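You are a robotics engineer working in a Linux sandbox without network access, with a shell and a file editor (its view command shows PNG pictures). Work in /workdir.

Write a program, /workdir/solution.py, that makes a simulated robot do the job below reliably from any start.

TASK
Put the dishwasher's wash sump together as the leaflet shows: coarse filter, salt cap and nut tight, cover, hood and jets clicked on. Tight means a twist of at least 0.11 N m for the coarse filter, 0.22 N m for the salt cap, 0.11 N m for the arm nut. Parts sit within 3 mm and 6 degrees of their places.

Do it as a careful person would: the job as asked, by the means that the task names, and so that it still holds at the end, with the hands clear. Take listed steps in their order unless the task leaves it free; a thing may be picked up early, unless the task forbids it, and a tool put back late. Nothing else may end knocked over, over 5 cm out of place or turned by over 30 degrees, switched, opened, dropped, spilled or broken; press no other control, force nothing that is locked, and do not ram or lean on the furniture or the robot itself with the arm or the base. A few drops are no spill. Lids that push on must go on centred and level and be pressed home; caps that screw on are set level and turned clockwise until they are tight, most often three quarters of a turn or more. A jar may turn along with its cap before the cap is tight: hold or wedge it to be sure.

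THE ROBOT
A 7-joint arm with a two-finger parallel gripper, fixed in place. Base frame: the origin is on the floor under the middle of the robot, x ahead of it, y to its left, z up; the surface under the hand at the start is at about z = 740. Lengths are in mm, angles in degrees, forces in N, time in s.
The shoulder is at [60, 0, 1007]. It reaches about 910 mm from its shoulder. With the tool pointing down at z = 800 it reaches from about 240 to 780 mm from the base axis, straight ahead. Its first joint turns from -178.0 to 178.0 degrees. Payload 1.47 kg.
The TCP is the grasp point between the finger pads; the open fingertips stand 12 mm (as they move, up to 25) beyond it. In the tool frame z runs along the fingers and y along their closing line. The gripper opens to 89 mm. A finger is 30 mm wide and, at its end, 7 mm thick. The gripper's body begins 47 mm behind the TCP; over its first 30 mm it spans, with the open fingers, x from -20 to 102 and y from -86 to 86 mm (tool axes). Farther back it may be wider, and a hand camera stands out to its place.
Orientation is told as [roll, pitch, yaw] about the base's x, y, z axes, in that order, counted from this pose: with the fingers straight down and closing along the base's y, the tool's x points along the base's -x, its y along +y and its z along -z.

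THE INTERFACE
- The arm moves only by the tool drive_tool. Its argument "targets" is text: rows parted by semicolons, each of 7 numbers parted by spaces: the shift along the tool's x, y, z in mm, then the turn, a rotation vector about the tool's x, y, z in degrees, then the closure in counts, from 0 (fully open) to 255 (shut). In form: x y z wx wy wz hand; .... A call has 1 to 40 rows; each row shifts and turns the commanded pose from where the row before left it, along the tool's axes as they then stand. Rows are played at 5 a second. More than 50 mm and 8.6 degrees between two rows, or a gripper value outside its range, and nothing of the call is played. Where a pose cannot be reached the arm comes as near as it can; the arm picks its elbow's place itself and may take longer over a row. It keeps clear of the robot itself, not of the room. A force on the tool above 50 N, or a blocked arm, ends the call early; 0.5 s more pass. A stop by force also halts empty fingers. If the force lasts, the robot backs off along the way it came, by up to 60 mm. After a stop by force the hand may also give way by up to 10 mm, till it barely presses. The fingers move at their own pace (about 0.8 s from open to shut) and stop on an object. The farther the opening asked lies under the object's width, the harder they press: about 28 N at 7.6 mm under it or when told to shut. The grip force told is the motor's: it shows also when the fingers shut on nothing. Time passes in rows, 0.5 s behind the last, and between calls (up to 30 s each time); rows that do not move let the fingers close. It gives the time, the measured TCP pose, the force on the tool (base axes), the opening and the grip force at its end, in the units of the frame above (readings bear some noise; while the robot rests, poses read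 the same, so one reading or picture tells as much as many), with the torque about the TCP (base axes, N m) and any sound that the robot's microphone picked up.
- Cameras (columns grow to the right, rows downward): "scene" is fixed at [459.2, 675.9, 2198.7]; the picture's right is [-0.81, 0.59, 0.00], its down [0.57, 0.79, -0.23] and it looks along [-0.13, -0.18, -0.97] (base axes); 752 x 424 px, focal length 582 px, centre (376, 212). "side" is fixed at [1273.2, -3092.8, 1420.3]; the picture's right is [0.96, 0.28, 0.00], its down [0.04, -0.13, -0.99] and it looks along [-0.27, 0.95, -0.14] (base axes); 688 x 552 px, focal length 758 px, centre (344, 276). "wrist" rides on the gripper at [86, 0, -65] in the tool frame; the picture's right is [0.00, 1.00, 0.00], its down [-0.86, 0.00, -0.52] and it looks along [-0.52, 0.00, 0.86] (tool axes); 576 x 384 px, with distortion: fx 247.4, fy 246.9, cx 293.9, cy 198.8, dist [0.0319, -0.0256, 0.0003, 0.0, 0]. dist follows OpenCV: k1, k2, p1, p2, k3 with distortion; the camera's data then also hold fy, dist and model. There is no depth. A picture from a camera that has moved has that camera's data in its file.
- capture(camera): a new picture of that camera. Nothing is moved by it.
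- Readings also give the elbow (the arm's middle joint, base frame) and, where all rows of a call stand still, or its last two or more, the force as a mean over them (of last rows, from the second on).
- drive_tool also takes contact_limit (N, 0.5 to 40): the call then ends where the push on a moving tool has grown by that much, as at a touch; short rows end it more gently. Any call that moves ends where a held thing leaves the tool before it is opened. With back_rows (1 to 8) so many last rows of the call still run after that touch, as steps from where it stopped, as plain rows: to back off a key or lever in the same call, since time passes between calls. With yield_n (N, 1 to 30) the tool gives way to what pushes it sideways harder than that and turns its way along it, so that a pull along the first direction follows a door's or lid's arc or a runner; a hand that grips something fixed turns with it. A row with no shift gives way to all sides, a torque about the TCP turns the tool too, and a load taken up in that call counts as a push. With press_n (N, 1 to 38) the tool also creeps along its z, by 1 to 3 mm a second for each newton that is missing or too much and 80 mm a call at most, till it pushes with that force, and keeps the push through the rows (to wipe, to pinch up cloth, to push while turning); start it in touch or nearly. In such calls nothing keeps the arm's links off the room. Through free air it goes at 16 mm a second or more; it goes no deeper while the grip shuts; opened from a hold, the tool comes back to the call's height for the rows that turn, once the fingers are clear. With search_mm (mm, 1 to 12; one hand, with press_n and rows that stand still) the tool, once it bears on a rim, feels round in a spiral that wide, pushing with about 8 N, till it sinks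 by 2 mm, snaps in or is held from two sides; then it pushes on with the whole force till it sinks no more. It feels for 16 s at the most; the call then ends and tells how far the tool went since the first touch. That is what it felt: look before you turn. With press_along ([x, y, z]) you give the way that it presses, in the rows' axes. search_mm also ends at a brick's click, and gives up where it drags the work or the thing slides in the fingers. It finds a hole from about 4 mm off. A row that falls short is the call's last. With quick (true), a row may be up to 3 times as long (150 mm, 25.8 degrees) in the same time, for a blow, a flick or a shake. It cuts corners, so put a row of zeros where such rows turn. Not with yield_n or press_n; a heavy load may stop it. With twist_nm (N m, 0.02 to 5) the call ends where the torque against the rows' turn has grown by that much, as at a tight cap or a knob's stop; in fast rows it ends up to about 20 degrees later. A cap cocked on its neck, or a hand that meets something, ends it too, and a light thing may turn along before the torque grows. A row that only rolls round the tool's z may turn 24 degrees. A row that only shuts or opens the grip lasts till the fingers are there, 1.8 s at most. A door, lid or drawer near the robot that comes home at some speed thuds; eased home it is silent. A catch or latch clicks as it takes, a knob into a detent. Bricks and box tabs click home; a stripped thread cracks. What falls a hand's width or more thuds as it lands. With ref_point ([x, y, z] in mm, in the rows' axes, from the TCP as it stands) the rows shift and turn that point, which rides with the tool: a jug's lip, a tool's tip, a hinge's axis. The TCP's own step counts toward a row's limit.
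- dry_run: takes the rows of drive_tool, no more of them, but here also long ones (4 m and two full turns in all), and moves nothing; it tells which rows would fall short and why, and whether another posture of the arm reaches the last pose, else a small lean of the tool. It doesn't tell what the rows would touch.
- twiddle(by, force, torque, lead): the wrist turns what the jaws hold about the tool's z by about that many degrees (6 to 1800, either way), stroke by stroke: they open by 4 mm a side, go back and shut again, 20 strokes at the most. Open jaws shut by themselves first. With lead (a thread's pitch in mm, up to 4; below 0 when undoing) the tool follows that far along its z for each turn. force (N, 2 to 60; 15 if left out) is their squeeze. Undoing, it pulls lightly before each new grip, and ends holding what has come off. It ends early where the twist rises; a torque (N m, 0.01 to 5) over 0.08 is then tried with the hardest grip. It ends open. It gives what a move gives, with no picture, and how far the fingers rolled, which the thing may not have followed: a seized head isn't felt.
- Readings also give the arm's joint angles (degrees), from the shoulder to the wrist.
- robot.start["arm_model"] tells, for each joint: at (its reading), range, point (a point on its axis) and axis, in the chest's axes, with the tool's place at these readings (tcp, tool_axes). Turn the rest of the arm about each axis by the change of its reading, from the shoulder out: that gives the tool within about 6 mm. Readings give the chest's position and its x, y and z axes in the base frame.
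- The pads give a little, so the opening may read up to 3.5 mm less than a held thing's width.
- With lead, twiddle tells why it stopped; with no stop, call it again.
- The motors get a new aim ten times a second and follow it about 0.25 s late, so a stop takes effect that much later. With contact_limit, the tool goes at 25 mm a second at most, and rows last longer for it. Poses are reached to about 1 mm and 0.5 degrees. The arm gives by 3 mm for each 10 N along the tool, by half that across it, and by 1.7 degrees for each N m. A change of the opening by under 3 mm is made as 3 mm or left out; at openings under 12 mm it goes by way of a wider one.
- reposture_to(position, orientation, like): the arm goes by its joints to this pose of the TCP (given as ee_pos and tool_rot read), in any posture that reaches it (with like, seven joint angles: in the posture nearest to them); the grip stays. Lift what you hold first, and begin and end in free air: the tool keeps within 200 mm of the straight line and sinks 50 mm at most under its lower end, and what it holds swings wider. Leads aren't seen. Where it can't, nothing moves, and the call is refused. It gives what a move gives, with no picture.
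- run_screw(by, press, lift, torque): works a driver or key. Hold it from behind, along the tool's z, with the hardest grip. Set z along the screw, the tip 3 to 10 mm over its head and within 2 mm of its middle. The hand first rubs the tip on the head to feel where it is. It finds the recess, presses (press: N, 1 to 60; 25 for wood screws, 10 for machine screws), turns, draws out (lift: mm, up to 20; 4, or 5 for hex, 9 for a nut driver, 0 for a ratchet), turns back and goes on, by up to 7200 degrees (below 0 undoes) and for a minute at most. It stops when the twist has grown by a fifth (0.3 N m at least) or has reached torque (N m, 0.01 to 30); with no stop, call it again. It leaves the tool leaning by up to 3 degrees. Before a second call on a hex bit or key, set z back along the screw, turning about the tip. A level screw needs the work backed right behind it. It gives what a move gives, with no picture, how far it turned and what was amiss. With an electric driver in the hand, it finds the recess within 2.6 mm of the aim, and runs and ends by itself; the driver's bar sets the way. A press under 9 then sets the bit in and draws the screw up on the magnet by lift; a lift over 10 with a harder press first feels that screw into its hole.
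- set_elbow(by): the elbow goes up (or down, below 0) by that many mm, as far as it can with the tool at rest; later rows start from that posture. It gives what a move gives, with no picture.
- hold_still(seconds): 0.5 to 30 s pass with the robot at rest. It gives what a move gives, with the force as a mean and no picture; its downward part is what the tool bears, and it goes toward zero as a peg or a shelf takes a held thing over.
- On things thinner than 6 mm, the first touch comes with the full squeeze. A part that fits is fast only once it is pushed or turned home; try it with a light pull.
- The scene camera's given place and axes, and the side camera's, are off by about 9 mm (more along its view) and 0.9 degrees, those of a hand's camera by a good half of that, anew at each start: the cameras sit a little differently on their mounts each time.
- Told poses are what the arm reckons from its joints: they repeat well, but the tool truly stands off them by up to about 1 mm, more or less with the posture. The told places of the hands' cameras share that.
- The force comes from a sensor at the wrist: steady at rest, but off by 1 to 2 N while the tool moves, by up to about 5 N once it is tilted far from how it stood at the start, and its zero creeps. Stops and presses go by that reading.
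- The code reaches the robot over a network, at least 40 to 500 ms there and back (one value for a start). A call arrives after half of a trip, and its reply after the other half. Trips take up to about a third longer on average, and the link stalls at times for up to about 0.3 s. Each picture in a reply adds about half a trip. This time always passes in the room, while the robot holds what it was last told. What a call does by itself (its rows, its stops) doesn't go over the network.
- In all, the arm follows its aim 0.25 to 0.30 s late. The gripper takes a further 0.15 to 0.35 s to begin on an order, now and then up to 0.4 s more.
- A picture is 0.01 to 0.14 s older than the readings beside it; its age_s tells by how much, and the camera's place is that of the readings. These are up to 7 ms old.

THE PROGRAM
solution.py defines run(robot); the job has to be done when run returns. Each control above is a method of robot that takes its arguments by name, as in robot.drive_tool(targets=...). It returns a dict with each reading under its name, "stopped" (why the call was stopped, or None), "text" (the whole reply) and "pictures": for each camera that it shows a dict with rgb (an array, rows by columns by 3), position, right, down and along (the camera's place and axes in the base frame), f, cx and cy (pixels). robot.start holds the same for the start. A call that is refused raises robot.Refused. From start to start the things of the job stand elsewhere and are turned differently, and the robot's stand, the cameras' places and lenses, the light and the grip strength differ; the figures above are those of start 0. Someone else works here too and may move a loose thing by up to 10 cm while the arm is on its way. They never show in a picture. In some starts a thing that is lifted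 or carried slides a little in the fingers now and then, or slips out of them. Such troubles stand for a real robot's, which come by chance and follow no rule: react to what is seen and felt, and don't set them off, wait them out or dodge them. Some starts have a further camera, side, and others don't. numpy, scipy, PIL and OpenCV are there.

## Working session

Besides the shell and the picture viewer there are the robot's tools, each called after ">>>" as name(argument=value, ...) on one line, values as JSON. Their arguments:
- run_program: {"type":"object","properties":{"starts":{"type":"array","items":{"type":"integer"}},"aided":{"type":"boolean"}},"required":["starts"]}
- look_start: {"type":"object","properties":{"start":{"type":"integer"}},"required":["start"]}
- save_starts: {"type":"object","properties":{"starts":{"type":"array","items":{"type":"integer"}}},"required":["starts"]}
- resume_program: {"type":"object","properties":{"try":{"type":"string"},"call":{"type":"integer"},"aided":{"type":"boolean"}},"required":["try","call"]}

Start 0 reads:
clock: 0.0
ee_pos: [435.2, 308.9, 1033.8]
tool_rot: [0.0, 0.0, 0.0]
wrist_force: [0.0, 0.0, 0.0]
torque: [0.0, 0.0, 0.0]
width: 88.9
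gripper_force: 0.1
joint angles: [36.4, 1.4, 3.1, 104.3, -0.1, 74.3, -140.5]
elbow: [106.2, 37.9, 1299.2]
chest position: [-0.0, 0.1, 1006.9]
chest axes: [[1.0, 0.0, 0.0], [0.0, 1.0, 0.0], [0.0, 0.0, 1.0]]
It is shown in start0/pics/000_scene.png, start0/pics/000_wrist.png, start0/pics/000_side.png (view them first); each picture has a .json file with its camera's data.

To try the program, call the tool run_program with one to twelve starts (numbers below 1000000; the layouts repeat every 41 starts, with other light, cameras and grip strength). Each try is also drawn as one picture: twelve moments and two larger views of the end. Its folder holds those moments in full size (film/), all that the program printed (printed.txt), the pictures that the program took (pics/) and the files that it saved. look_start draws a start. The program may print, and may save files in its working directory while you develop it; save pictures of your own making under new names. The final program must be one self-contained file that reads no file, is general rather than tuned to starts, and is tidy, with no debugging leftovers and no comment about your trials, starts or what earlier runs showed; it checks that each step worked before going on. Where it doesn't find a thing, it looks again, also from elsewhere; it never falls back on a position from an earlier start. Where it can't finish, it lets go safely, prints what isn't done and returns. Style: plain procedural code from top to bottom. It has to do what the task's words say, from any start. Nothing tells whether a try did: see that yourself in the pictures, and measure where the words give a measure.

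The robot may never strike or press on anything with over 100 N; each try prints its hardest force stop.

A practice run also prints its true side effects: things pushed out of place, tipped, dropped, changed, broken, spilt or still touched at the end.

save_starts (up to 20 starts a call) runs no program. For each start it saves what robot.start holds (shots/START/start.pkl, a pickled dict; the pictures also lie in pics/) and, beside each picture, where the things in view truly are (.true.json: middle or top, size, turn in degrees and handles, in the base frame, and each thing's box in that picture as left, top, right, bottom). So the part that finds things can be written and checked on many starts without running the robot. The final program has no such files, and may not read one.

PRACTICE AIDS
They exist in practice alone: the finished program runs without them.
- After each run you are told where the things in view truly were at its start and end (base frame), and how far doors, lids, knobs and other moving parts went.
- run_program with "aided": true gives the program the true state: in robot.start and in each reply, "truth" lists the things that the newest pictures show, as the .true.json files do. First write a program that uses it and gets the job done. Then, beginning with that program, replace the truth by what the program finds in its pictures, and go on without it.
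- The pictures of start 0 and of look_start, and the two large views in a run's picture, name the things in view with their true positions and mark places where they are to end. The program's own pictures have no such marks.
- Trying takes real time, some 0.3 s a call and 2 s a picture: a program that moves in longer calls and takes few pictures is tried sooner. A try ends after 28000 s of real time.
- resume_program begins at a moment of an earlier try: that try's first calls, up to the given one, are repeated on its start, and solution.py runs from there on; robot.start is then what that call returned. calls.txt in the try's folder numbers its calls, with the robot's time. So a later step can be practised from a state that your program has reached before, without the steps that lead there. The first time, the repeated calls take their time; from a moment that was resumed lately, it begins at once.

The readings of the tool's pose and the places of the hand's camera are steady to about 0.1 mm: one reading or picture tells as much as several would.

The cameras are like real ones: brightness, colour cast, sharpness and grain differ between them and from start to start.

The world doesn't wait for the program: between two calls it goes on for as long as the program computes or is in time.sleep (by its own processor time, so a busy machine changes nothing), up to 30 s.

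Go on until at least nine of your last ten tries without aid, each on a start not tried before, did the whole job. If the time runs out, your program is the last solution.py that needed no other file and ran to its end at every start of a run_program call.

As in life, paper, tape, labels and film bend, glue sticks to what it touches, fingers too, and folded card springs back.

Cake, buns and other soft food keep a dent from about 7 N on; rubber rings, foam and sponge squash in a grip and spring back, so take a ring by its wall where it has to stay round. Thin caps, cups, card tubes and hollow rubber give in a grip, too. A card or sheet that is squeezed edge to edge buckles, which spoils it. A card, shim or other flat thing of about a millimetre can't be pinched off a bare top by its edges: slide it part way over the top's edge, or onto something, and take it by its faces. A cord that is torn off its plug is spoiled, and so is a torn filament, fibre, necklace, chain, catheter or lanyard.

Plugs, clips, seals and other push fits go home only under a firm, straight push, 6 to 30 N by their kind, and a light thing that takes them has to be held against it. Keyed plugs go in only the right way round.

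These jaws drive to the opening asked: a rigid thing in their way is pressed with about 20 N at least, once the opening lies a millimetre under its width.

```bash
cd /workdir; ls -laR . | head -50; nproc; free -g; python3 -c "import cv2, scipy, numpy; print(cv2.__version__, scipy.__version__, numpy.__version__)"; cat start0/pics/*.json
```

```text
.:
total 16
drwxr-xr-x  4 agent agent 4096 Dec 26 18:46 .
drwxr-xr-x 22 root  root  4096 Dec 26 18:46 ..
drwxr-xr-x  2 agent agent 4096 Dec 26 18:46 pics
drwxr-xr-x  3 agent agent 4096 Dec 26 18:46 start0

./pics:
total 8
drwxr-xr-x 2 agent agent 4096 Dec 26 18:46 .
drwxr-xr-x 4 agent agent 4096 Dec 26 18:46 ..

./start0:
total 12
drwxr-xr-x 3 agent agent 4096 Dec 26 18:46 .
drwxr-xr-x 4 agent agent 4096 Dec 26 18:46 ..
drwxr-xr-x 2 agent agent 4096 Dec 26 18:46 pics

./start0/pics:
total 1328
drwxr-xr-x 2 agent agent   4096 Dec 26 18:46 .
drwxr-xr-x 3 agent agent   4096 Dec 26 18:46 ..
-rw-r--r-- 1 agent agent    196 Jan  1  1970 000_scene.json
-rw-r--r-- 1 agent agent 518712 Jan  1  1970 000_scene.png
-rw-r--r-- 1 agent agent    198 Jan  1  1970 000_side.json
-rw-r--r-- 1 agent agent 434500 Jan  1  1970 000_side.png
-rw-r--r-- 1 agent agent    268 Jan  1  1970 000_wrist.json
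-rw-r--r-- 1 agent agent 379005 Jan  1  1970 000_wrist.png
2
               total        used        free      shared  buff/cache   available
Mem:               3           0           3           0           0           3
Swap:              0           0           0
4.12.0 1.16.1 2.3.5
{"position": [459.2, 675.9, 2198.7], "right": [-0.8098, 0.5867, 0.0], "down": [0.5714, 0.7886, -0.2274], "along": [-0.1334, -0.1842, -0.9738], "f": 582.5, "cx": 376.0, "cy": 212.0, "age_s": 0.086}{"position": [1273.2, -3092.8, 1420.3], "right": [0.9614, 0.2751, 0.0], "down": [0.0373, -0.1304, -0.9908], "along": [-0.2726, 0.9525, -0.1357], "f": 758.3, "cx": 344.0, "cy": 276.0, "age_s": 0.094}{"position": [349.6, 309.4, 1098.3], "right": [0.0009, 1.0, 0.0011], "down": [0.8556, -0.0014, 0.5177], "along": [0.5177, 0.0005, -0.8556], "f": 247.4, "cx": 293.9, "cy": 198.8, "fy": 246.9, "dist": [0.0319, -0.0256, 0.0003, 0.0, 0], "model": "radial", "age_s": 0.073}
```

View /workdir/start0/pics/000_scene.png

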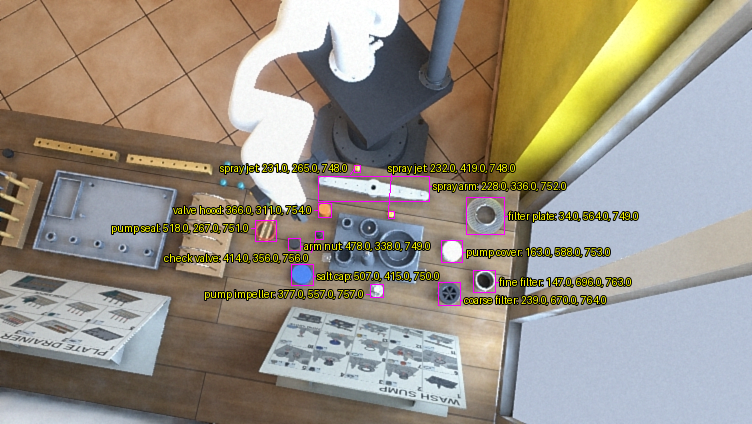

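View /workdir/start0/pics/000_wrist.png

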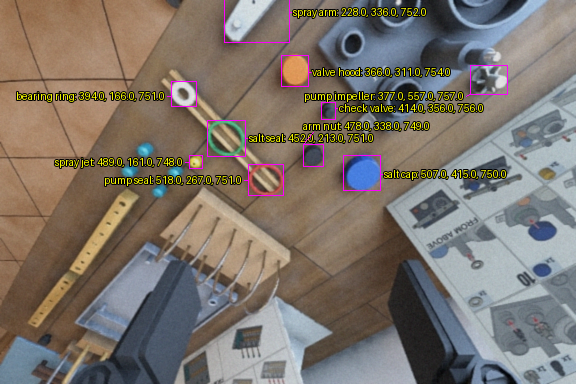

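View /workdir/start0/pics/000_side.png

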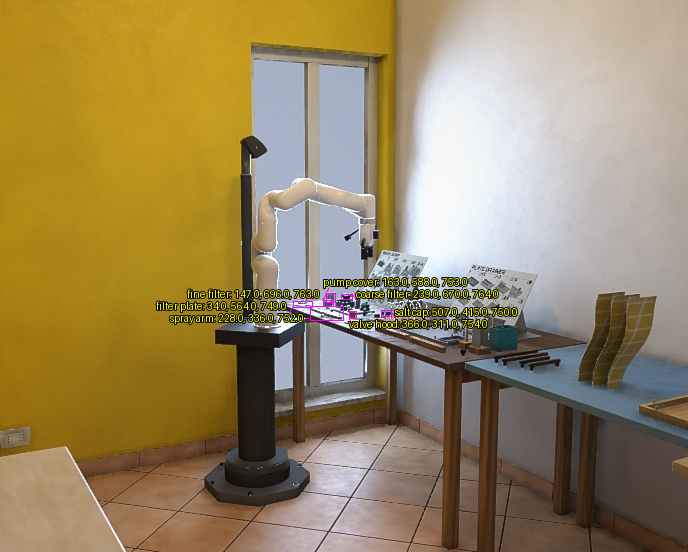

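>>> save_starts(starts=[0,1,2,3,4,5,6,7,8,9,10,11,12,13,14,15,16,17,18,19])

```text
shots/0: start.pkl, pics/000_scene.true.json, pics/000_wrist.true.json, pics/000_side.true.json
shots/1: start.pkl, pics/000_scene.true.json, pics/000_wrist.true.json, pics/000_side.true.json
shots/2: start.pkl, pics/000_scene.true.json, pics/000_wrist.true.json, pics/000_side.true.json
shots/3: start.pkl, pics/000_scene.true.json, pics/000_wrist.true.json, pics/000_side.true.json
shots/4: start.pkl, pics/000_scene.true.json, pics/000_wrist.true.json, pics/000_side.true.json
shots/5: start.pkl, pics/000_scene.true.json, pics/000_wrist.true.json, pics/000_side.true.json
shots/6: start.pkl, pics/000_scene.true.json, pics/000_wrist.true.json, pics/000_side.true.json
shots/7: start.pkl, pics/000_scene.true.json, pics/000_wrist.true.json, pics/000_side.true.json
shots/8: start.pkl, pics/000_scene.true.json, pics/000_wrist.true.json, pics/000_side.true.json
shots/9: start.pkl, pics/000_scene.true.json, pics/000_wrist.true.json, pics/000_side.true.json
shots/10: start.pkl, pics/000_scene.true.json, pics/000_wrist.true.json, pics/000_side.true.json
shots/11: start.pkl, pics/000_scene.true.json, pics/000_wrist.true.json, pics/000_side.true.json
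shots/12: start.pkl, pics/000_scene.true.json, pics/000_wrist.true.json, pics/000_side.true.json
shots/13: start.pkl, pics/000_scene.true.json, pics/000_wrist.true.json, pics/000_side.true.json
shots/14: start.pkl, pics/000_scene.true.json, pics/000_wrist.true.json, pics/000_side.true.json
shots/15: start.pkl, pics/000_scene.true.json, pics/000_wrist.true.json, pics/000_side.true.json
shots/16: start.pkl, pics/000_scene.true.json, pics/000_wrist.true.json, pics/000_side.true.json
shots/17: start.pkl, pics/000_scene.true.json, pics/000_wrist.true.json, pics/000_side.true.json
shots/18: start.pkl, pics/000_scene.true.json, pics/000_wrist.true.json, pics/000_side.true.json
shots/19: start.pkl, pics/000_scene.true.json, pics/000_wrist.true.json, pics/000_side.true.json
```

```bash
cd /workdir; ls shots/0 shots/0/pics; cat shots/0/pics/000_scene.true.json; echo; cat shots/0/pics/000_wrist.true.json; echo; python3 -c "
import pickle
d=pickle.load(open('shots/0/start.pkl','rb'))
for k,v in d.items():
    if k=='pictures':
        for c,p in v.items(): print(c,{a:(b if a!='rgb' else b.shape) for a,b in p.items()})
    else: print(k,v)
"
```

```text
shots/0:
pics
start.pkl

shots/0/pics:
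000_scene.json
000_scene.png
000_scene.true.json
000_side.json
000_side.png
000_side.true.json
000_wrist.json
000_wrist.png
000_wrist.true.json
{"time_s": 0.0, "things": [{"name": "fine filter", "centre": [147.0, 696.0, 763.0], "size": [47.0, 47.0, 46.0], "yaw": -27.0, "tilt": 0, "foot_top_z": [740.0, 786.0], "box": [473, 270, 495, 292]}, {"name": "filter plate", "centre": [34.0, 564.0, 749.0], "size": [98.0, 98.0, 19.0], "yaw": 130.0, "tilt": 0, "foot_top_z": [740.0, 759.0], "box": [466, 197, 504, 234]}, {"name": "pump impeller", "centre": [377.0, 557.0, 757.0], "size": [33.0, 33.0, 34.0], "yaw": 38.0, "tilt": 0, "foot_top_z": [740.0, 774.0], "box": [370, 284, 383, 297]}, {"name": "pump seal", "centre": [518.0, 267.0, 751.0], "size": [53.0, 53.0, 4.0], "yaw": -51.0, "tilt": 0, "foot_top_z": [749.0, 753.0], "box": [255, 220, 276, 241]}, {"name": "check valve", "centre": [414.0, 356.0, 756.0], "size": [18.0, 18.0, 32.0], "yaw": -11.0, "tilt": 0, "foot_top_z": [740.0, 772.0], "box": [315, 231, 323, 239]}, {"name": "salt seal", "centre": [452.0, 213.0, 751.0], "size": [51.0, 51.0, 4.0], "yaw": -51.0, "tilt": 0, "foot_top_z": [749.0, 753.0]}, {"name": "bearing ring", "centre": [394.0, 166.0, 751.0], "size": [29.0, 29.0, 4.0], "yaw": -51.0, "tilt": 0, "foot_top_z": [749.0, 753.0]}, {"name": "spray arm", "centre": [228.0, 336.0, 752.0], "size": [292.0, 43.0, 24.0], "yaw": -44.0, "tilt": 0, "foot_top_z": [740.0, 764.0], "box": [318, 176, 429, 201]}, {"name": "coarse filter", "centre": [239.0, 670.0, 764.0], "size": [53.0, 53.0, 48.0], "yaw": -100.0, "tilt": 0, "foot_top_z": [740.0, 788.0], "box": [438, 282, 460, 305]}, {"name": "pump cover", "centre": [163.0, 588.0, 753.0], "size": [52.0, 52.0, 26.0], "yaw": -156.0, "tilt": 0, "foot_top_z": [740.0, 766.0], "box": [441, 240, 462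, 262]}, {"name": "valve hood", "centre": [366.0, 311.0, 754.0], "size": [33.0, 33.0, 29.0], "yaw": -21.0, "tilt": 0, "foot_top_z": [740.0, 769.0], "box": [318, 203, 331, 217]}, {"name": "salt cap", "centre": [507.0, 415.0, 750.0], "size": [52.0, 52.0, 20.0], "yaw": -49.0, "tilt": 0, "foot_top_z": [740.0, 760.0], "box": [291, 264, 313, 285]}, {"name": "arm nut", "centre": [478.0, 338.0, 749.0], "size": [28.0, 28.0, 18.0], "yaw": -85.0, "tilt": 0, "foot_top_z": [740.0, 758.0], "box": [288, 238, 300, 250]}, {"name": "spray jet", "centre": [232.0, 419.0, 748.0], "size": [15.0, 15.0, 16.0], "yaw": -170.0, "tilt": 0, "foot_top_z": [740.0, 756.0], "box": [388, 211, 394, 218]}, {"name": "spray jet", "centre": [231.0, 265.0, 748.0], "size": [15.0, 15.0, 16.0], "yaw": -151.0, "tilt": 0, "foot_top_z": [740.0, 756.0], "box": [354, 165, 360, 172]}, {"name": "spray jet", "centre": [489.0, 161.0, 748.0], "size": [15.0, 15.0, 16.0], "yaw": -172.0, "tilt": 0, "foot_top_z": [740.0, 756.0]}]}
{"time_s": 0.0, "things": [{"name": "fine filter", "centre": [147.0, 696.0, 763.0], "size": [47.0, 47.0, 46.0], "yaw": -27.0, "tilt": 0, "foot_top_z": [740.0, 786.0]}, {"name": "filter plate", "centre": [34.0, 564.0, 749.0], "size": [98.0, 98.0, 19.0], "yaw": 130.0, "tilt": 0, "foot_top_z": [740.0, 759.0]}, {"name": "pump impeller", "centre": [377.0, 557.0, 757.0], "size": [33.0, 33.0, 34.0], "yaw": 38.0, "tilt": 0, "foot_top_z": [740.0, 774.0], "box": [470, 65, 507, 94]}, {"name": "pump seal", "centre": [518.0, 267.0, 751.0], "size": [53.0, 53.0, 4.0], "yaw": -51.0, "tilt": 0, "foot_top_z": [749.0, 753.0], "box": [248, 164, 283, 195]}, {"name": "check valve", "centre": [414.0, 356.0, 756.0], "size": [18.0, 18.0, 32.0], "yaw": -11.0, "tilt": 0, "foot_top_z": [740.0, 772.0], "box": [321, 102, 335, 119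]}, {"name": "salt seal", "centre": [452.0, 213.0, 751.0], "size": [51.0, 51.0, 4.0], "yaw": -51.0, "tilt": 0, "foot_top_z": [749.0, 753.0], "box": [207, 120, 245, 156]}, {"name": "bearing ring", "centre": [394.0, 166.0, 751.0], "size": [29.0, 29.0, 4.0], "yaw": -51.0, "tilt": 0, "foot_top_z": [749.0, 753.0], "box": [171, 81, 196, 106]}, {"name": "spray arm", "centre": [228.0, 336.0, 752.0], "size": [292.0, 43.0, 24.0], "yaw": -44.0, "tilt": 0, "foot_top_z": [740.0, 764.0], "box": [224, -17, 289, 42]}, {"name": "coarse filter", "centre": [239.0, 670.0, 764.0], "size": [53.0, 53.0, 48.0], "yaw": -100.0, "tilt": 0, "foot_top_z": [740.0, 788.0]}, {"name": "pump cover", "centre": [163.0, 588.0, 753.0], "size": [52.0, 52.0, 26.0], "yaw": -156.0, "tilt": 0, "foot_top_z": [740.0, 766.0]}, {"name": "valve hood", "centre": [366.0, 311.0, 754.0], "size": [33.0, 33.0, 29.0], "yaw": -21.0, "tilt": 0, "foot_top_z": [740.0, 769.0], "box": [281, 55, 308, 86]}, {"name": "salt cap", "centre": [507.0, 415.0, 750.0], "size": [52.0, 52.0, 20.0], "yaw": -49.0, "tilt": 0, "foot_top_z": [740.0, 760.0], "box": [343, 155, 380, 190]}, {"name": "arm nut", "centre": [478.0, 338.0, 749.0], "size": [28.0, 28.0, 18.0], "yaw": -85.0, "tilt": 0, "foot_top_z": [740.0, 758.0], "box": [303, 144, 323, 166]}, {"name": "spray jet", "centre": [232.0, 419.0, 748.0], "size": [15.0, 15.0, 16.0], "yaw": -170.0, "tilt": 0, "foot_top_z": [740.0, 756.0]}, {"name": "spray jet", "centre": [231.0, 265.0, 748.0], "size": [15.0, 15.0, 16.0], "yaw": -151.0, "tilt": 0, "foot_top_z": [740.0, 756.0]}, {"name": "spray jet", "centre": [489.0, 161.0, 748.0], "size": [15.0, 15.0, 16.0], "yaw": -172.0, "tilt": 0, "foot_top_z": [740.0, 756.0], "box": [189, 155, 202, 168]}]}
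stopped None
text clock: 0.0
ee_pos: [435.2, 308.9, 1033.8]
tool_rot: [0.0, 0.0, 0.0]
wrist_force: [0.0, 0.0, 0.0]
torque: [0.0, 0.0, 0.0]
width: 88.9
gripper_force: 0.1
joint angles: [36.4, 1.4, 3.1, 104.3, -0.1, 74.3, -140.5]
elbow: [106.2, 37.9, 1299.2]
chest position: [-0.0, 0.1, 1006.9]
chest axes: [[1.0, 0.0, 0.0], [0.0, 1.0, 0.0], [0.0, 0.0, 1.0]]
clock 0.0
ee_pos [435.2, 308.9, 1033.8]
tool_rot [0.0, 0.0, 0.0]
wrist_force [0.0, 0.0, 0.0]
torque [0.0, 0.0, 0.0]
width 88.9
gripper_force 0.1
joint angles [36.4, 1.4, 3.1, 104.3, -0.1, 74.3, -140.5]
elbow [106.2, 37.9, 1299.2]
chest position [-0.0, 0.1, 1006.9]
chest axes [[1.0, 0.0, 0.0], [0.0, 1.0, 0.0], [0.0, 0.0, 1.0]]
scene {'position': array([ 459.2,  675.9, 2198.7]), 'right': array([-0.8098,  0.5867,  0.    ]), 'down': array([ 0.5714,  0.7886, -0.2274]), 'along': array([-0.1334, -0.1842, -0.9738]), 'f': 582.5, 'cx': 376.0, 'cy': 212.0, 'age_s': 0.086, 'rgb': (424, 752, 3)}
wrist {'position': array([ 349.6,  309.4, 1098.3]), 'right': array([9.0e-04, 1.0e+00, 1.1e-03]), 'down': array([ 0.8556, -0.0014,  0.5177]), 'along': array([ 5.177e-01,  5.000e-04, -8.556e-01]), 'f': 247.4, 'cx': 293.9, 'cy': 198.8, 'fy': 246.9, 'dist': array([ 0.0319, -0.0256,  0.0003,  0.    ,  0.    ]), 'model': 'radial', 'age_s': 0.073, 'rgb': (384, 576, 3)}
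side {'position': array([ 1273.2, -3092.8,  1420.3]), 'right': array([0.9614, 0.2751, 0.    ]), 'down': array([ 0.0373, -0.1304, -0.9908]), 'along': array([-0.2726,  0.9525, -0.1357]), 'f': 758.3, 'cx': 344.0, 'cy': 276.0, 'age_s': 0.094, 'rgb': (552, 688, 3)}
arm_model {'at': [36.37, 1.38, 3.13, 104.33, -0.08, 74.26, -140.48], 'range': [[-175.0, 175.0], [-116.0, 118.0], [-175.0, 175.0], [-3.0, 181.0], [-175.0, 175.0], [-95.0, 178.0], [-175.0, 175.0]], 'point': [[60.0, 0.0, 0.0], [60.0, 0.0, 0.0], [65.7, 4.2, 292.9], [106.2, 37.6, 291.7], [376.8, 260.7, 273.5], [376.8, 260.7, 273.5], [435.4, 309.1, 176.6]], 'axis': [[0.0, 0.0, 1.0], [-0.593, 0.8052, 0.0], [0.0194, 0.0143, 0.9997], [-0.6361, 0.7716, 0.0013], [0.7426, 0.6126, -0.2707], [-0.6364, 0.7714, -0.0001], [0.0005, 0.0003, -1.0]], 'slides': [False, False, False, False, False, False, False], 'tcp': [435.5, 309.1, 26.8], 'tool_axes': [[-1.0, 0.0, -0.0005], [0.0, 1.0, 0.0003], [0.0005, 0.0003, -1.0]]}
```

>>> save_starts(starts=[20,21,22,23,24,25,26,27,28,29])

```text
shots/20: start.pkl, pics/000_scene.true.json, pics/000_wrist.true.json, pics/000_side.true.json
shots/21: start.pkl, pics/000_scene.true.json, pics/000_wrist.true.json, pics/000_side.true.json
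shots/22: start.pkl, pics/000_scene.true.json, pics/000_wrist.true.json, pics/000_side.true.json
shots/23: start.pkl, pics/000_scene.true.json, pics/000_wrist.true.json, pics/000_side.true.json
shots/24: start.pkl, pics/000_scene.true.json, pics/000_wrist.true.json, pics/000_side.true.json
shots/25: start.pkl, pics/000_scene.true.json, pics/000_wrist.true.json, pics/000_side.true.json
shots/26: start.pkl, pics/000_scene.true.json, pics/000_wrist.true.json, pics/000_side.true.json
shots/27: start.pkl, pics/000_scene.true.json, pics/000_wrist.true.json, pics/000_side.true.json
shots/28: start.pkl, pics/000_scene.true.json, pics/000_wrist.true.json, pics/000_side.true.json
shots/29: start.pkl, pics/000_scene.true.json, pics/000_wrist.true.json, pics/000_side.true.json
```

```bash
cd /workdir; mkdir -p v; cat > mont.py <<'EOF'
import sys, cv2, numpy as np
def mont(files, out, cols=3, scale=1.0, labels=None):
    ims=[cv2.imread(f) if isinstance(f,str) else f for f in files]
    h=max(i.shape[0] for i in ims); w=max(i.shape[1] for i in ims)
    rows=(len(ims)+cols-1)//cols
    M=np.zeros((rows*h,cols*w,3),np.uint8)
    for k,i in enumerate(ims):
        i=i.copy()
        lab=labels[k] if labels else (files[k][-22:] if isinstance(files[k],str) else str(k))
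        cv2.putText(i,lab,(3,14),0,0.45,(0,0,0),3);cv2.putText(i,lab,(3,14),0,0.45,(0,255,255),1)
        M[k//cols*h:k//cols*h+i.shape[0],k%cols*w:k%cols*w+i.shape[1]]=i
    if scale!=1: M=cv2.resize(M,None,fx=scale,fy=scale,interpolation=cv2.INTER_CUBIC if scale>1 else cv2.INTER_AREA)
    cv2.imwrite(out,M)
if __name__=='__main__':
    mont(sys.argv[4:],sys.argv[1],int(sys.argv[2]),float(sys.argv[3]))
EOF
python3 mont.py v/a.png 2 1 shots/{1,2,3,4,5,6}/pics/000_scene.png; python3 mont.py v/b.png 3 1 shots/{1,2,3,4,5,6}/pics/000_wrist.png
python3 - <<'EOF'
import pickle,json,numpy as np
for s in range(30):
    d=pickle.load(open(f'shots/{s}/start.pkl','rb'))
    t=json.load(open(f'shots/{s}/pics/000_scene.true.json'))['things']
    c=np.array([x['centre'] for x in t])
    print(s,d['ee_pos'],d['tool_rot'],d['joint angles'][6],d['chest position'],d['pictures']['scene']['position'],len(t),c.mean(0).round(),t[0]['foot_top_z'][0], np.hypot(c[:,0],c[:,1]).min().round(),np.hypot(c[:,0],c[:,1]).max().round(), d['pictures']['wrist']['f'])
EOF
```

```text
0 [435.2, 308.9, 1033.8] [0.0, 0.0, 0.0] -140.5 [-0.0, 0.1, 1006.9] [ 459.2  675.9 2198.7] 16 [329. 395. 753.] 740.0 352.0 711.0 247.4
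1 [374.9, 270.9, 1082.3] [-0.1, 0.0, 0.0] -138.7 [-0.0, 0.0, 1007.0] [ 1300.2 -3087.   1670.6] 16 [461. 392. 752.] 740.0 474.0 787.0 247.4
2 [336.3, 414.7, 1114.0] [0.1, 0.0, 0.1] -123.7 [-0.0, -0.2, 1006.9] [2174.  -698.7 2225.2] 16 [362. 395. 760.] 740.0 383.0 837.0 247.4
3 [377.6, 104.0, 1139.2] [0.0, -0.1, 0.2] -140.3 [-0.1, 0.1, 1007.0] [ -701.7 -3037.7  2098.6] 16 [433.  -2. 753.] 740.0 290.0 711.0 247.4
4 [159.2, 509.3, 1064.7] [0.0, 0.0, 0.0] -101.0 [-0.1, 0.1, 1007.0] [  609.  -2855.4  2255.7] 15 [353. 348. 761.] 740.0 353.0 782.0 247.4
5 [440.9, 301.8, 1036.1] [0.1, 0.0, 0.0] -141.6 [-0.1, -0.0, 1006.9] [  646.5 -2880.5  2274.6] 16 [487. 324. 755.] 740.0 414.0 813.0 247.4
6 [439.9, 256.1, 1094.6] [0.0, 0.0, 0.1] -146.1 [0.0, -0.2, 1007.1] [2297.2 -843.4 2217.3] 16 [427. 430. 753.] 740.0 446.0 804.0 247.4
7 [382.6, 84.0, 1108.7] [0.0, 0.0, 0.0] -135.9 [0.1, -0.1, 1007.0] [ 1660.2 -3040.5  1215.9] 16 [440. 341. 753.] 740.0 403.0 783.0 247.4
8 [406.3, 313.6, 1082.8] [0.0, 0.0, 0.0] -137.8 [0.0, -0.1, 1007.1] [ 1704.8 -2613.5  1908.1] 16 [391. 334. 752.] 740.0 347.0 761.0 247.4
9 [403.7, 59.6, 1078.8] [0.0, 0.0, 0.0] -137.0 [-0.2, -0.0, 1007.0] [ 499.   687.5 2235.8] 16 [354. 417. 753.] 740.0 360.0 810.0 247.4
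10 [27.3, 495.3, 1067.1] [0.0, 0.0, 0.0] -86.2 [0.1, -0.0, 1007.0] [ 317.7  690.2 2172.5] 16 [410. 390. 753.] 740.0 445.0 885.0 247.4
11 [368.7, 280.0, 1103.6] [0.0, 0.0, 0.0] -138.1 [-0.0, -0.0, 1007.1] [ 434.3  667.9 2298.5] 16 [362. 424. 753.] 740.0 403.0 771.0 247.4
12 [239.8, 445.1, 1129.6] [-0.2, -0.2, -0.1] -111.7 [-0.0, -0.3, 1007.1] [ 1212.2 -3182.2  1249.2] 16 [413. 377. 753.] 740.0 408.0 769.0 247.4
13 [71.2, 476.0, 1075.8] [0.0, 0.0, 0.0] -91.4 [-0.1, -0.1, 1007.0] [ 2638.1 -1496.2  1459.7] 13 [360. 361. 753.] 740.0 316.0 804.0 247.4
14 [456.4, -78.0, 1040.7] [0.0, 0.0, -0.1] 162.6 [0.1, -0.1, 1007.1] [-1444.  -2999.6  1961.4] 16 [501. -64. 760.] 740.0 324.0 744.0 247.4
15 [430.7, 45.3, 1049.4] [0.0, 0.0, 0.0] -141.1 [-0.0, -0.1, 1007.1] [ 1424.3 -3552.3  1357.7] 16 [437. 317. 752.] 740.0 398.0 734.0 247.4
16 [454.3, 201.8, 1066.5] [0.0, -0.1, -0.1] -151.9 [0.1, 0.2, 1007.0] [-1667.  -2763.7  1916. ] 16 [469.  38. 761.] 740.0 318.0 760.0 247.4
17 [122.0, 412.3, 1139.1] [0.0, 0.0, 0.0] -98.6 [0.0, 0.1, 1006.8] [ 1222.2 -3205.7  1285. ] 16 [409. 430. 753.] 740.0 447.0 850.0 247.4
18 [156.2, 503.0, 1103.4] [0.0, 0.0, 0.1] -100.9 [0.0, 0.2, 1007.1] [ 364.1  810.  2001.1] 16 [451. 402. 753.] 740.0 441.0 749.0 247.4
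19 [272.0, 315.2, 1077.6] [0.0, 0.0, 0.0] -124.1 [-0.1, -0.1, 1007.0] [ 1483.  -2551.8  2264.7] 16 [340. 329. 752.] 740.0 318.0 728.0 247.4
20 [271.9, -368.5, 1090.0] [0.1, 0.0, 0.0] 119.9 [0.0, -0.1, 1006.9] [-1411.3 -3079.1  1882.4] 16 [419. -72. 753.] 740.0 292.0 618.0 247.4
21 [184.9, 370.1, 1117.8] [0.0, 0.0, 0.0] -108.8 [-0.1, -0.1, 1006.9] [ 1513.1 -2778.5  2107.3] 16 [373. 300. 753.] 740.0 369.0 813.0 247.4
22 [43.8, 463.0, 1041.3] [0.0, 0.0, 0.0] -88.0 [-0.0, 0.1, 1007.1] [  687.7 -3104.4  1912.6] 16 [375. 402. 753.] 740.0 428.0 850.0 247.4
23 [-25.3, 490.4, 1033.1] [0.0, 0.0, 0.0] -80.1 [-0.0, -0.0, 1007.0] [ 2310.1 -2241.4  1434.1] 11 [288. 483. 755.] 740.0 360.0 729.0 247.4
24 [424.1, 254.0, 1100.5] [0.0, 0.0, 0.1] -145.1 [0.0, 0.1, 1007.3] [-1101.9 -2919.   1904.9] 16 [508. 174. 753.] 740.0 331.0 854.0 247.4
25 [389.1, -250.4, 1085.3] [0.0, 0.0, 0.0] 142.6 [0.2, 0.1, 1007.1] [ 873.7  467.4 1637.6] 16 [518.  25. 753.] 740.0 332.0 689.0 247.4
26 [378.1, 101.2, 1070.8] [0.0, 0.0, 0.1] -140.3 [-0.1, -0.1, 1006.9] [ -690.3 -2982.1  2084.3] 16 [430. -54. 753.] 740.0 261.0 638.0 247.4
27 [70.6, 426.5, 1071.2] [0.0, 0.0, 0.0] -91.5 [0.1, -0.0, 1007.1] [ 550.5  650.3 2316.7] 16 [399. 435. 753.] 740.0 375.0 821.0 247.4
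28 [410.0, 342.5, 1075.4] [0.1, -0.1, -0.1] -135.5 [-0.1, -0.1, 1006.8] [ 581.2  766.3 2099.9] 16 [418. 408. 753.] 740.0 444.0 782.0 247.4
29 [327.4, 140.6, 1049.4] [0.0, 0.0, 0.0] -135.4 [-0.0, 0.0, 1007.2] [ 1371.3 -3164.4  1127.1] 16 [466. 305. 751.] 740.0 461.0 727.0 247.4
```

View /workdir/v/a.png

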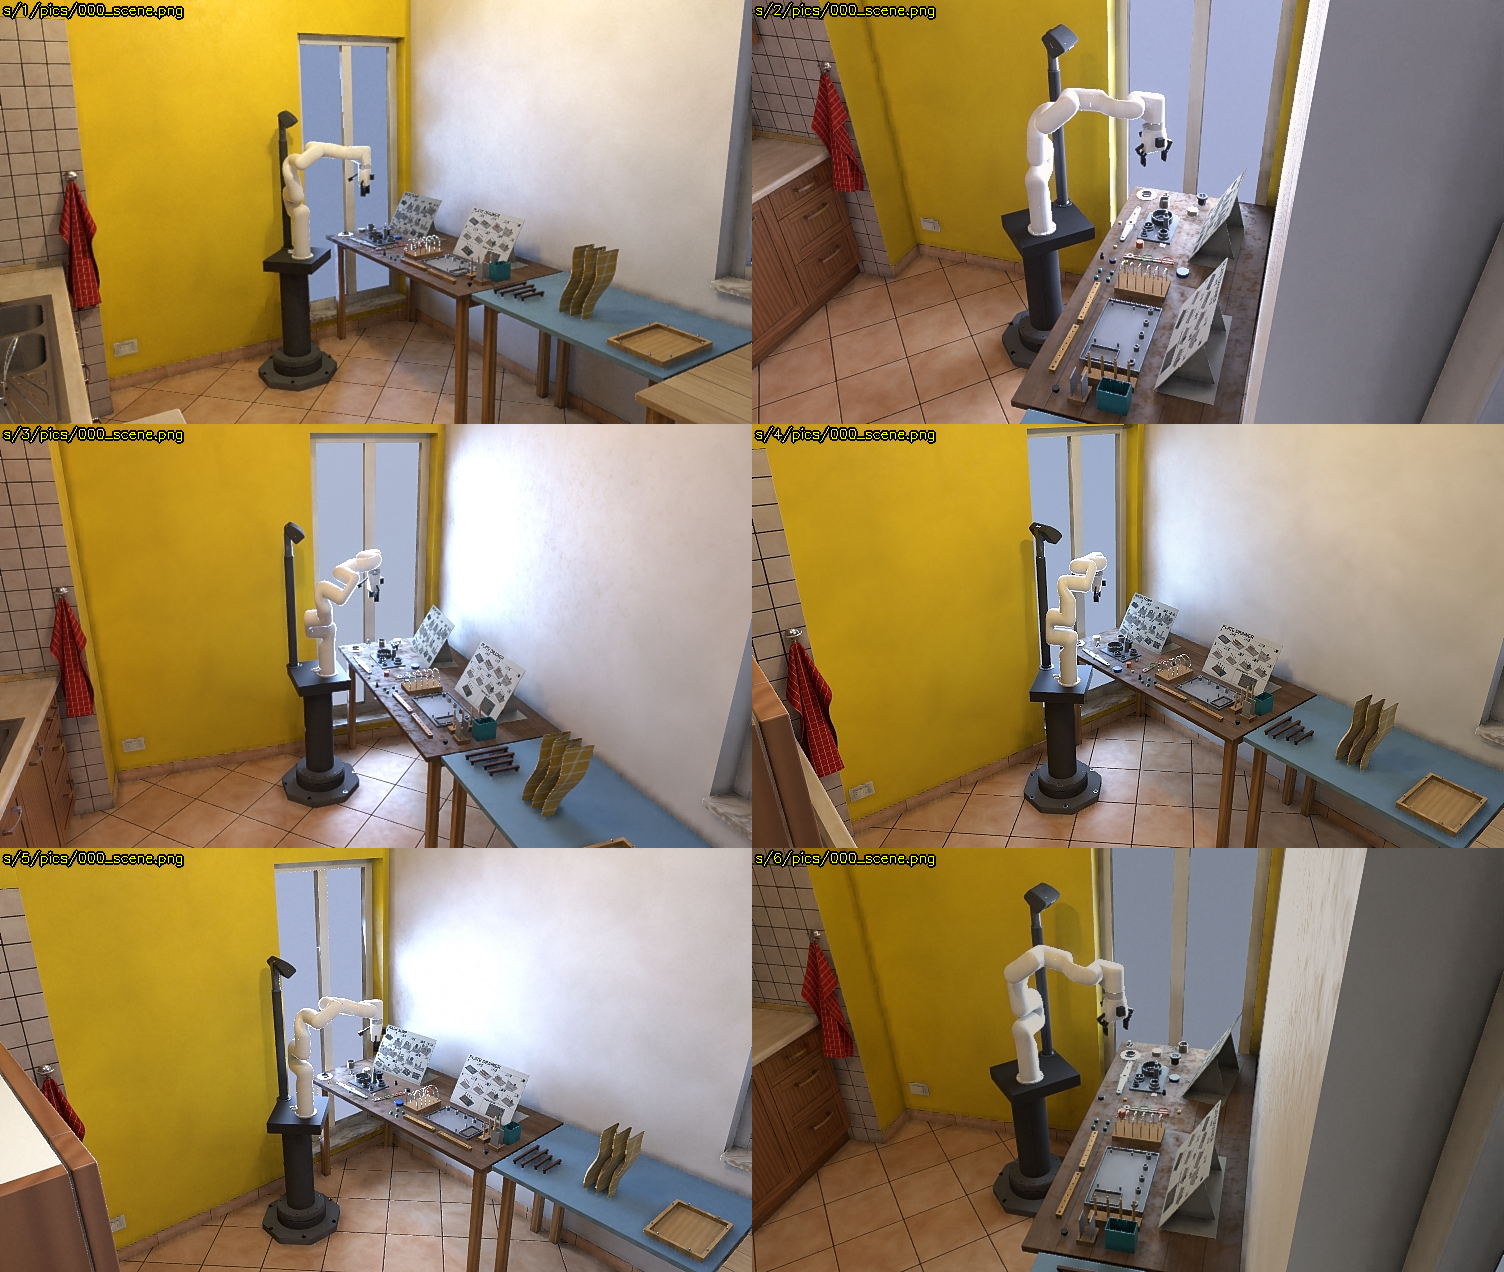

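View /workdir/v/b.png

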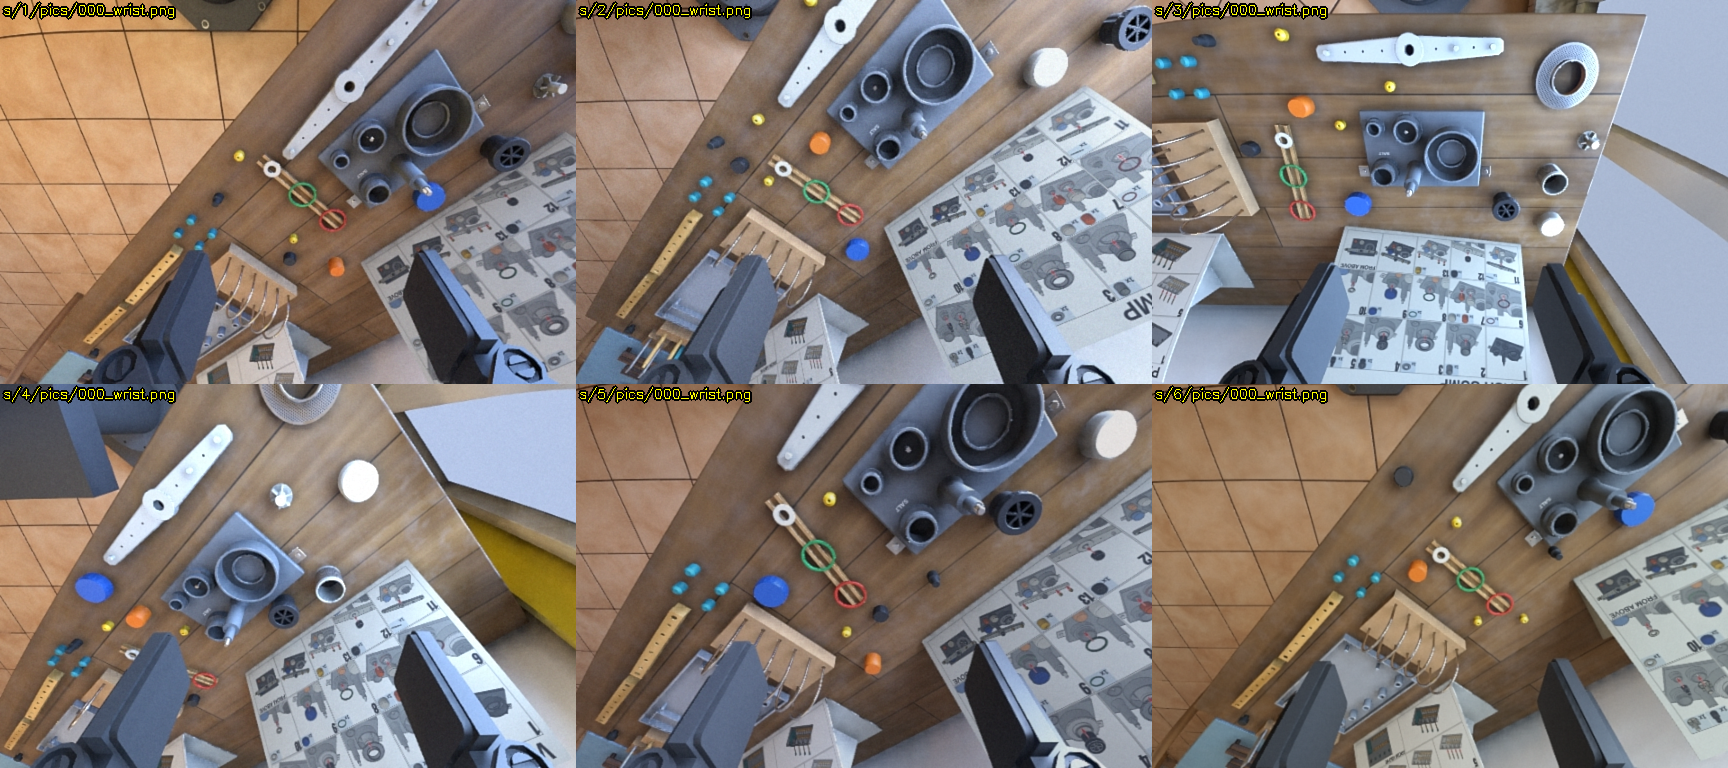

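>>> look_start(start=3)

```text
clock: 0.0
ee_pos: [377.6, 104.0, 1139.2]
tool_rot: [0.0, -0.1, 0.2]
wrist_force: [0.0, 0.0, 0.0]
torque: [0.0, 0.0, 0.0]
width: 88.7
gripper_force: 0.1
joint angles: [72.4, -35.2, -35.3, 112.4, -19.6, 97.1, -140.3]
elbow: [47.8, -137.2, 1271.0]
chest position: [-0.1, 0.1, 1007.0]
chest axes: [[1.0, 0.0004, 0.0], [-0.0004, 1.0, 0.0], [0.0, 0.0, 1.0]]
pictures: runs/003_start3/pics/000_scene.png, runs/003_start3/pics/000_wrist.png, runs/003_start3/pics/000_side.png
```

```bash
cd /workdir; python3 - <<'EOF'
import pickle,json,numpy as np
for s in [3,14,20,25]:
    t=json.load(open(f'shots/{s}/pics/000_wrist.true.json'))['things']
    print(s)
    for x in t: print('  ',x['name'],x['centre'],x['size'],x['yaw'],x['tilt'],x['foot_top_z'], [k for k in x if k not in ('name','centre','size','yaw','tilt','foot_top_z','box')])
from collections import defaultdict
S=defaultdict(set)
for s in range(30):
    for c in ['wrist','scene','side']:
        try: t=json.load(open(f'shots/{s}/pics/000_{c}.true.json'))['things']
        except: continue
        for x in t: S[x['name']].add((tuple(x['size']),x['tilt'],tuple(x['foot_top_z'])))
for k,v in S.items(): print(k,v)
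EOF
```

```text
3
   fine filter [505.0, 311.0, 763.0] [47.0, 47.0, 46.0] -55.0 0 [740.0, 786.0] []
   filter plate [326.0, 304.0, 749.0] [98.0, 98.0, 19.0] -65.0 0 [740.0, 759.0] []
   pump impeller [432.0, 370.0, 757.0] [33.0, 33.0, 34.0] -79.0 0 [740.0, 774.0] []
   pump seal [590.0, -213.0, 751.0] [53.0, 53.0, 4.0] -95.0 0 [749.0, 753.0] []
   check valve [270.0, -271.0, 756.0] [18.0, 18.0, 32.0] -31.0 0 [740.0, 772.0] []
   salt seal [506.0, -206.0, 751.0] [51.0, 51.0, 4.0] -95.0 0 [749.0, 753.0] []
   bearing ring [431.0, -200.0, 751.0] [29.0, 29.0, 4.0] -95.0 0 [749.0, 753.0] []
   spray arm [286.0, 47.0, 752.0] [292.0, 43.0, 24.0] -88.0 0 [740.0, 764.0] []
   coarse filter [565.0, 226.0, 764.0] [53.0, 53.0, 48.0] -146.0 0 [740.0, 788.0] []
   pump cover [624.0, 340.0, 753.0] [52.0, 52.0, 26.0] 133.0 0 [740.0, 766.0] []
   valve hood [370.0, -147.0, 754.0] [33.0, 33.0, 29.0] -148.0 0 [740.0, 769.0] []
   salt cap [573.0, -87.0, 750.0] [52.0, 52.0, 20.0] -105.0 0 [740.0, 760.0] []
   arm nut [449.0, -271.0, 749.0] [28.0, 28.0, 18.0] 22.0 0 [740.0, 758.0] []
   spray jet [338.0, 9.0, 748.0] [15.0, 15.0, 16.0] 106.0 0 [740.0, 756.0] []
   spray jet [265.0, -150.0, 748.0] [15.0, 15.0, 16.0] -167.0 0 [740.0, 756.0] []
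   spray jet [403.0, -89.0, 748.0] [15.0, 15.0, 16.0] -168.0 0 [740.0, 756.0] []
14
   fine filter [549.0, 290.0, 763.0] [47.0, 47.0, 46.0] 94.0 0 [740.0, 786.0] []
   filter plate [353.0, 270.0, 749.0] [98.0, 98.0, 19.0] 89.0 0 [740.0, 759.0] []
   pump impeller [581.0, 0.0, 757.0] [33.0, 33.0, 34.0] -76.0 0 [740.0, 774.0] []
   pump seal [537.0, -235.0, 751.0] [53.0, 53.0, 4.0] -98.0 0 [749.0, 753.0] []
   salt seal [452.0, -224.0, 751.0] [51.0, 51.0, 4.0] -98.0 0 [749.0, 753.0] []
   bearing ring [378.0, -214.0, 751.0] [29.0, 29.0, 4.0] -98.0 0 [749.0, 753.0] []
   spray arm [324.0, -4.0, 752.0] [292.0, 43.0, 24.0] 86.0 0 [740.0, 764.0] []
   coarse filter [496.0, 181.0, 764.0] [53.0, 53.0, 48.0] -75.0 0 [740.0, 788.0] []
   pump cover [646.0, 302.0, 753.0] [52.0, 52.0, 26.0] -24.0 0 [740.0, 766.0] []
   valve hood [395.0, -152.0, 754.0] [33.0, 33.0, 29.0] -39.0 0 [740.0, 769.0] []
   salt cap [582.0, -93.0, 750.0] [52.0, 52.0, 20.0] 178.0 0 [740.0, 760.0] []
   arm nut [517.0, -312.0, 749.0] [28.0, 28.0, 18.0] 17.0 0 [740.0, 758.0] []
   spray jet [609.0, -311.0, 748.0] [15.0, 15.0, 16.0] 17.0 0 [740.0, 756.0] []
   spray jet [391.0, -304.0, 748.0] [15.0, 15.0, 16.0] -126.0 0 [740.0, 756.0] []
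   ring rest [457.0, -224.0, 744.0] [22.0, 215.0, 9.0] -98.0 0 [740.0, 749.0] []
   sump leaflet [744.0, -1.0, 873.0] [420.0, 193.0, 265.0] -93.0 0 [740.0, 1005.0] []
20
   fine filter [562.0, 258.0, 763.0] [47.0, 47.0, 46.0] -170.0 0 [740.0, 786.0] []
   filter plate [315.0, 222.0, 749.0] [98.0, 98.0, 19.0] -74.0 0 [740.0, 759.0] []
   pump impeller [534.0, 183.0, 757.0] [33.0, 33.0, 34.0] 137.0 0 [740.0, 774.0] []
   pump seal [508.0, -329.0, 751.0] [53.0, 53.0, 4.0] -98.0 0 [749.0, 753.0] []
   check valve [388.0, -201.0, 756.0] [18.0, 18.0, 32.0] -139.0 0 [740.0, 772.0] []
   salt seal [424.0, -317.0, 751.0] [51.0, 51.0, 4.0] -98.0 0 [749.0, 753.0] []
   bearing ring [349.0, -306.0, 751.0] [29.0, 29.0, 4.0] -98.0 0 [749.0, 753.0] []
   spray arm [292.0, -6.0, 752.0] [292.0, 43.0, 24.0] -91.0 0 [740.0, 764.0] []
   coarse filter [541.0, 112.0, 764.0] [53.0, 53.0, 48.0] -85.0 0 [740.0, 788.0] []
   pump cover [433.0, 141.0, 753.0] [52.0, 52.0, 26.0] -179.0 0 [740.0, 766.0] []
   valve hood [576.0, -75.0, 754.0] [33.0, 33.0, 29.0] 175.0 0 [740.0, 769.0] []
   salt cap [475.0, -198.0, 750.0] [52.0, 52.0, 20.0] -78.0 0 [740.0, 760.0] []
   arm nut [328.0, -223.0, 749.0] [28.0, 28.0, 18.0] -19.0 0 [740.0, 758.0] []
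   spray jet [343.0, -156.0, 748.0] [15.0, 15.0, 16.0] 97.0 0 [740.0, 756.0] []
   spray jet [346.0, 52.0, 748.0] [15.0, 15.0, 16.0] 179.0 0 [740.0, 756.0] []
   spray jet [284.0, -303.0, 748.0] [15.0, 15.0, 16.0] 123.0 0 [740.0, 756.0] []
25
   fine filter [616.0, 309.0, 763.0] [47.0, 47.0, 46.0] 178.0 0 [740.0, 786.0] []
   filter plate [356.0, 370.0, 749.0] [98.0, 98.0, 19.0] -19.0 0 [740.0, 759.0] []
   pump impeller [627.0, 229.0, 757.0] [33.0, 33.0, 34.0] 158.0 0 [740.0, 774.0] []
   pump seal [608.0, -136.0, 751.0] [53.0, 53.0, 4.0] -88.0 0 [749.0, 753.0] []
   check valve [477.0, -48.0, 756.0] [18.0, 18.0, 32.0] 176.0 0 [740.0, 772.0] []
   salt seal [523.0, -139.0, 751.0] [51.0, 51.0, 4.0] -88.0 0 [749.0, 753.0] []
   bearing ring [448.0, -142.0, 751.0] [29.0, 29.0, 4.0] -88.0 0 [749.0, 753.0] []
   spray arm [378.0, 103.0, 752.0] [292.0, 43.0, 24.0] -85.0 0 [740.0, 764.0] []
   coarse filter [524.0, 319.0, 764.0] [53.0, 53.0, 48.0] -171.0 0 [740.0, 788.0] []
   pump cover [633.0, 116.0, 753.0] [52.0, 52.0, 26.0] -104.0 0 [740.0, 766.0] []
   valve hood [605.0, -75.0, 754.0] [33.0, 33.0, 29.0] -174.0 0 [740.0, 769.0] []
   salt cap [642.0, 14.0, 750.0] [52.0, 52.0, 20.0] -150.0 0 [740.0, 760.0] []
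   arm nut [528.0, -205.0, 749.0] [28.0, 28.0, 18.0] -91.0 0 [740.0, 758.0] []
   spray jet [587.0, -199.0, 748.0] [15.0, 15.0, 16.0] 98.0 0 [740.0, 756.0] []
   spray jet [422.0, -212.0, 748.0] [15.0, 15.0, 16.0] -130.0 0 [740.0, 756.0] []
   spray jet [317.0, 100.0, 748.0] [15.0, 15.0, 16.0] -11.0 0 [740.0, 756.0] []
fine filter {((47.0, 47.0, 46.0), 0, (740.0, 786.0))}
filter plate {((98.0, 98.0, 19.0), 0, (740.0, 759.0))}
pump impeller {((33.0, 33.0, 34.0), 0, (740.0, 774.0))}
pump seal {((53.0, 53.0, 4.0), 0, (749.0, 753.0))}
check valve {((18.0, 18.0, 32.0), 0, (740.0, 772.0))}
salt seal {((51.0, 51.0, 4.0), 0, (749.0, 753.0))}
bearing ring {((29.0, 29.0, 4.0), 0, (749.0, 753.0))}
spray arm {((292.0, 43.0, 24.0), 0, (740.0, 764.0))}
coarse filter {((53.0, 53.0, 48.0), 0, (740.0, 788.0))}
pump cover {((52.0, 52.0, 26.0), 0, (740.0, 766.0))}
valve hood {((33.0, 33.0, 29.0), 0, (740.0, 769.0))}
salt cap {((52.0, 52.0, 20.0), 0, (740.0, 760.0))}
arm nut {((28.0, 28.0, 18.0), 0, (740.0, 758.0))}
spray jet {((15.0, 15.0, 16.0), 0, (740.0, 756.0))}
ring rest {((22.0, 215.0, 9.0), 0, (740.0, 749.0))}
sump leaflet {((420.0, 193.0, 265.0), 0, (740.0, 1005.0))}
plate hoop {((5.0, 90.0, 107.0), 0, (744.0, 851.0))}
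prong tip {((17.0, 17.0, 18.0), 0, (740.0, 758.0))}
```

View /workdir/runs/003_start3/pics/000_wrist.png

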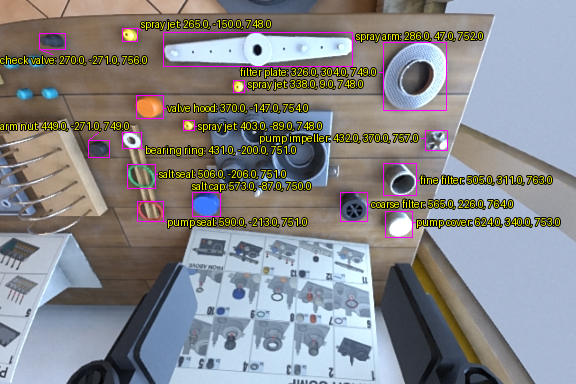

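```bash
cd /workdir; python3 mont.py v/b.png 3 1 shots/{14,16,20,24,25,26,9,10,13}/pics/000_wrist.png;python3 mont.py v/c.png 3 1 shots/{7,8,11,12,15,17,22,23,27}/pics/000_wrist.png; grep -l "leaflet" shots/*/pics/*.true.json | head -20
```

```text
shots/14/pics/000_scene.true.json
shots/14/pics/000_side.true.json
shots/14/pics/000_wrist.true.json
shots/16/pics/000_scene.true.json
shots/16/pics/000_side.true.json
shots/16/pics/000_wrist.true.json
shots/2/pics/000_scene.true.json
shots/2/pics/000_side.true.json
shots/2/pics/000_wrist.true.json
shots/4/pics/000_scene.true.json
shots/4/pics/000_side.true.json
shots/4/pics/000_wrist.true.json
```

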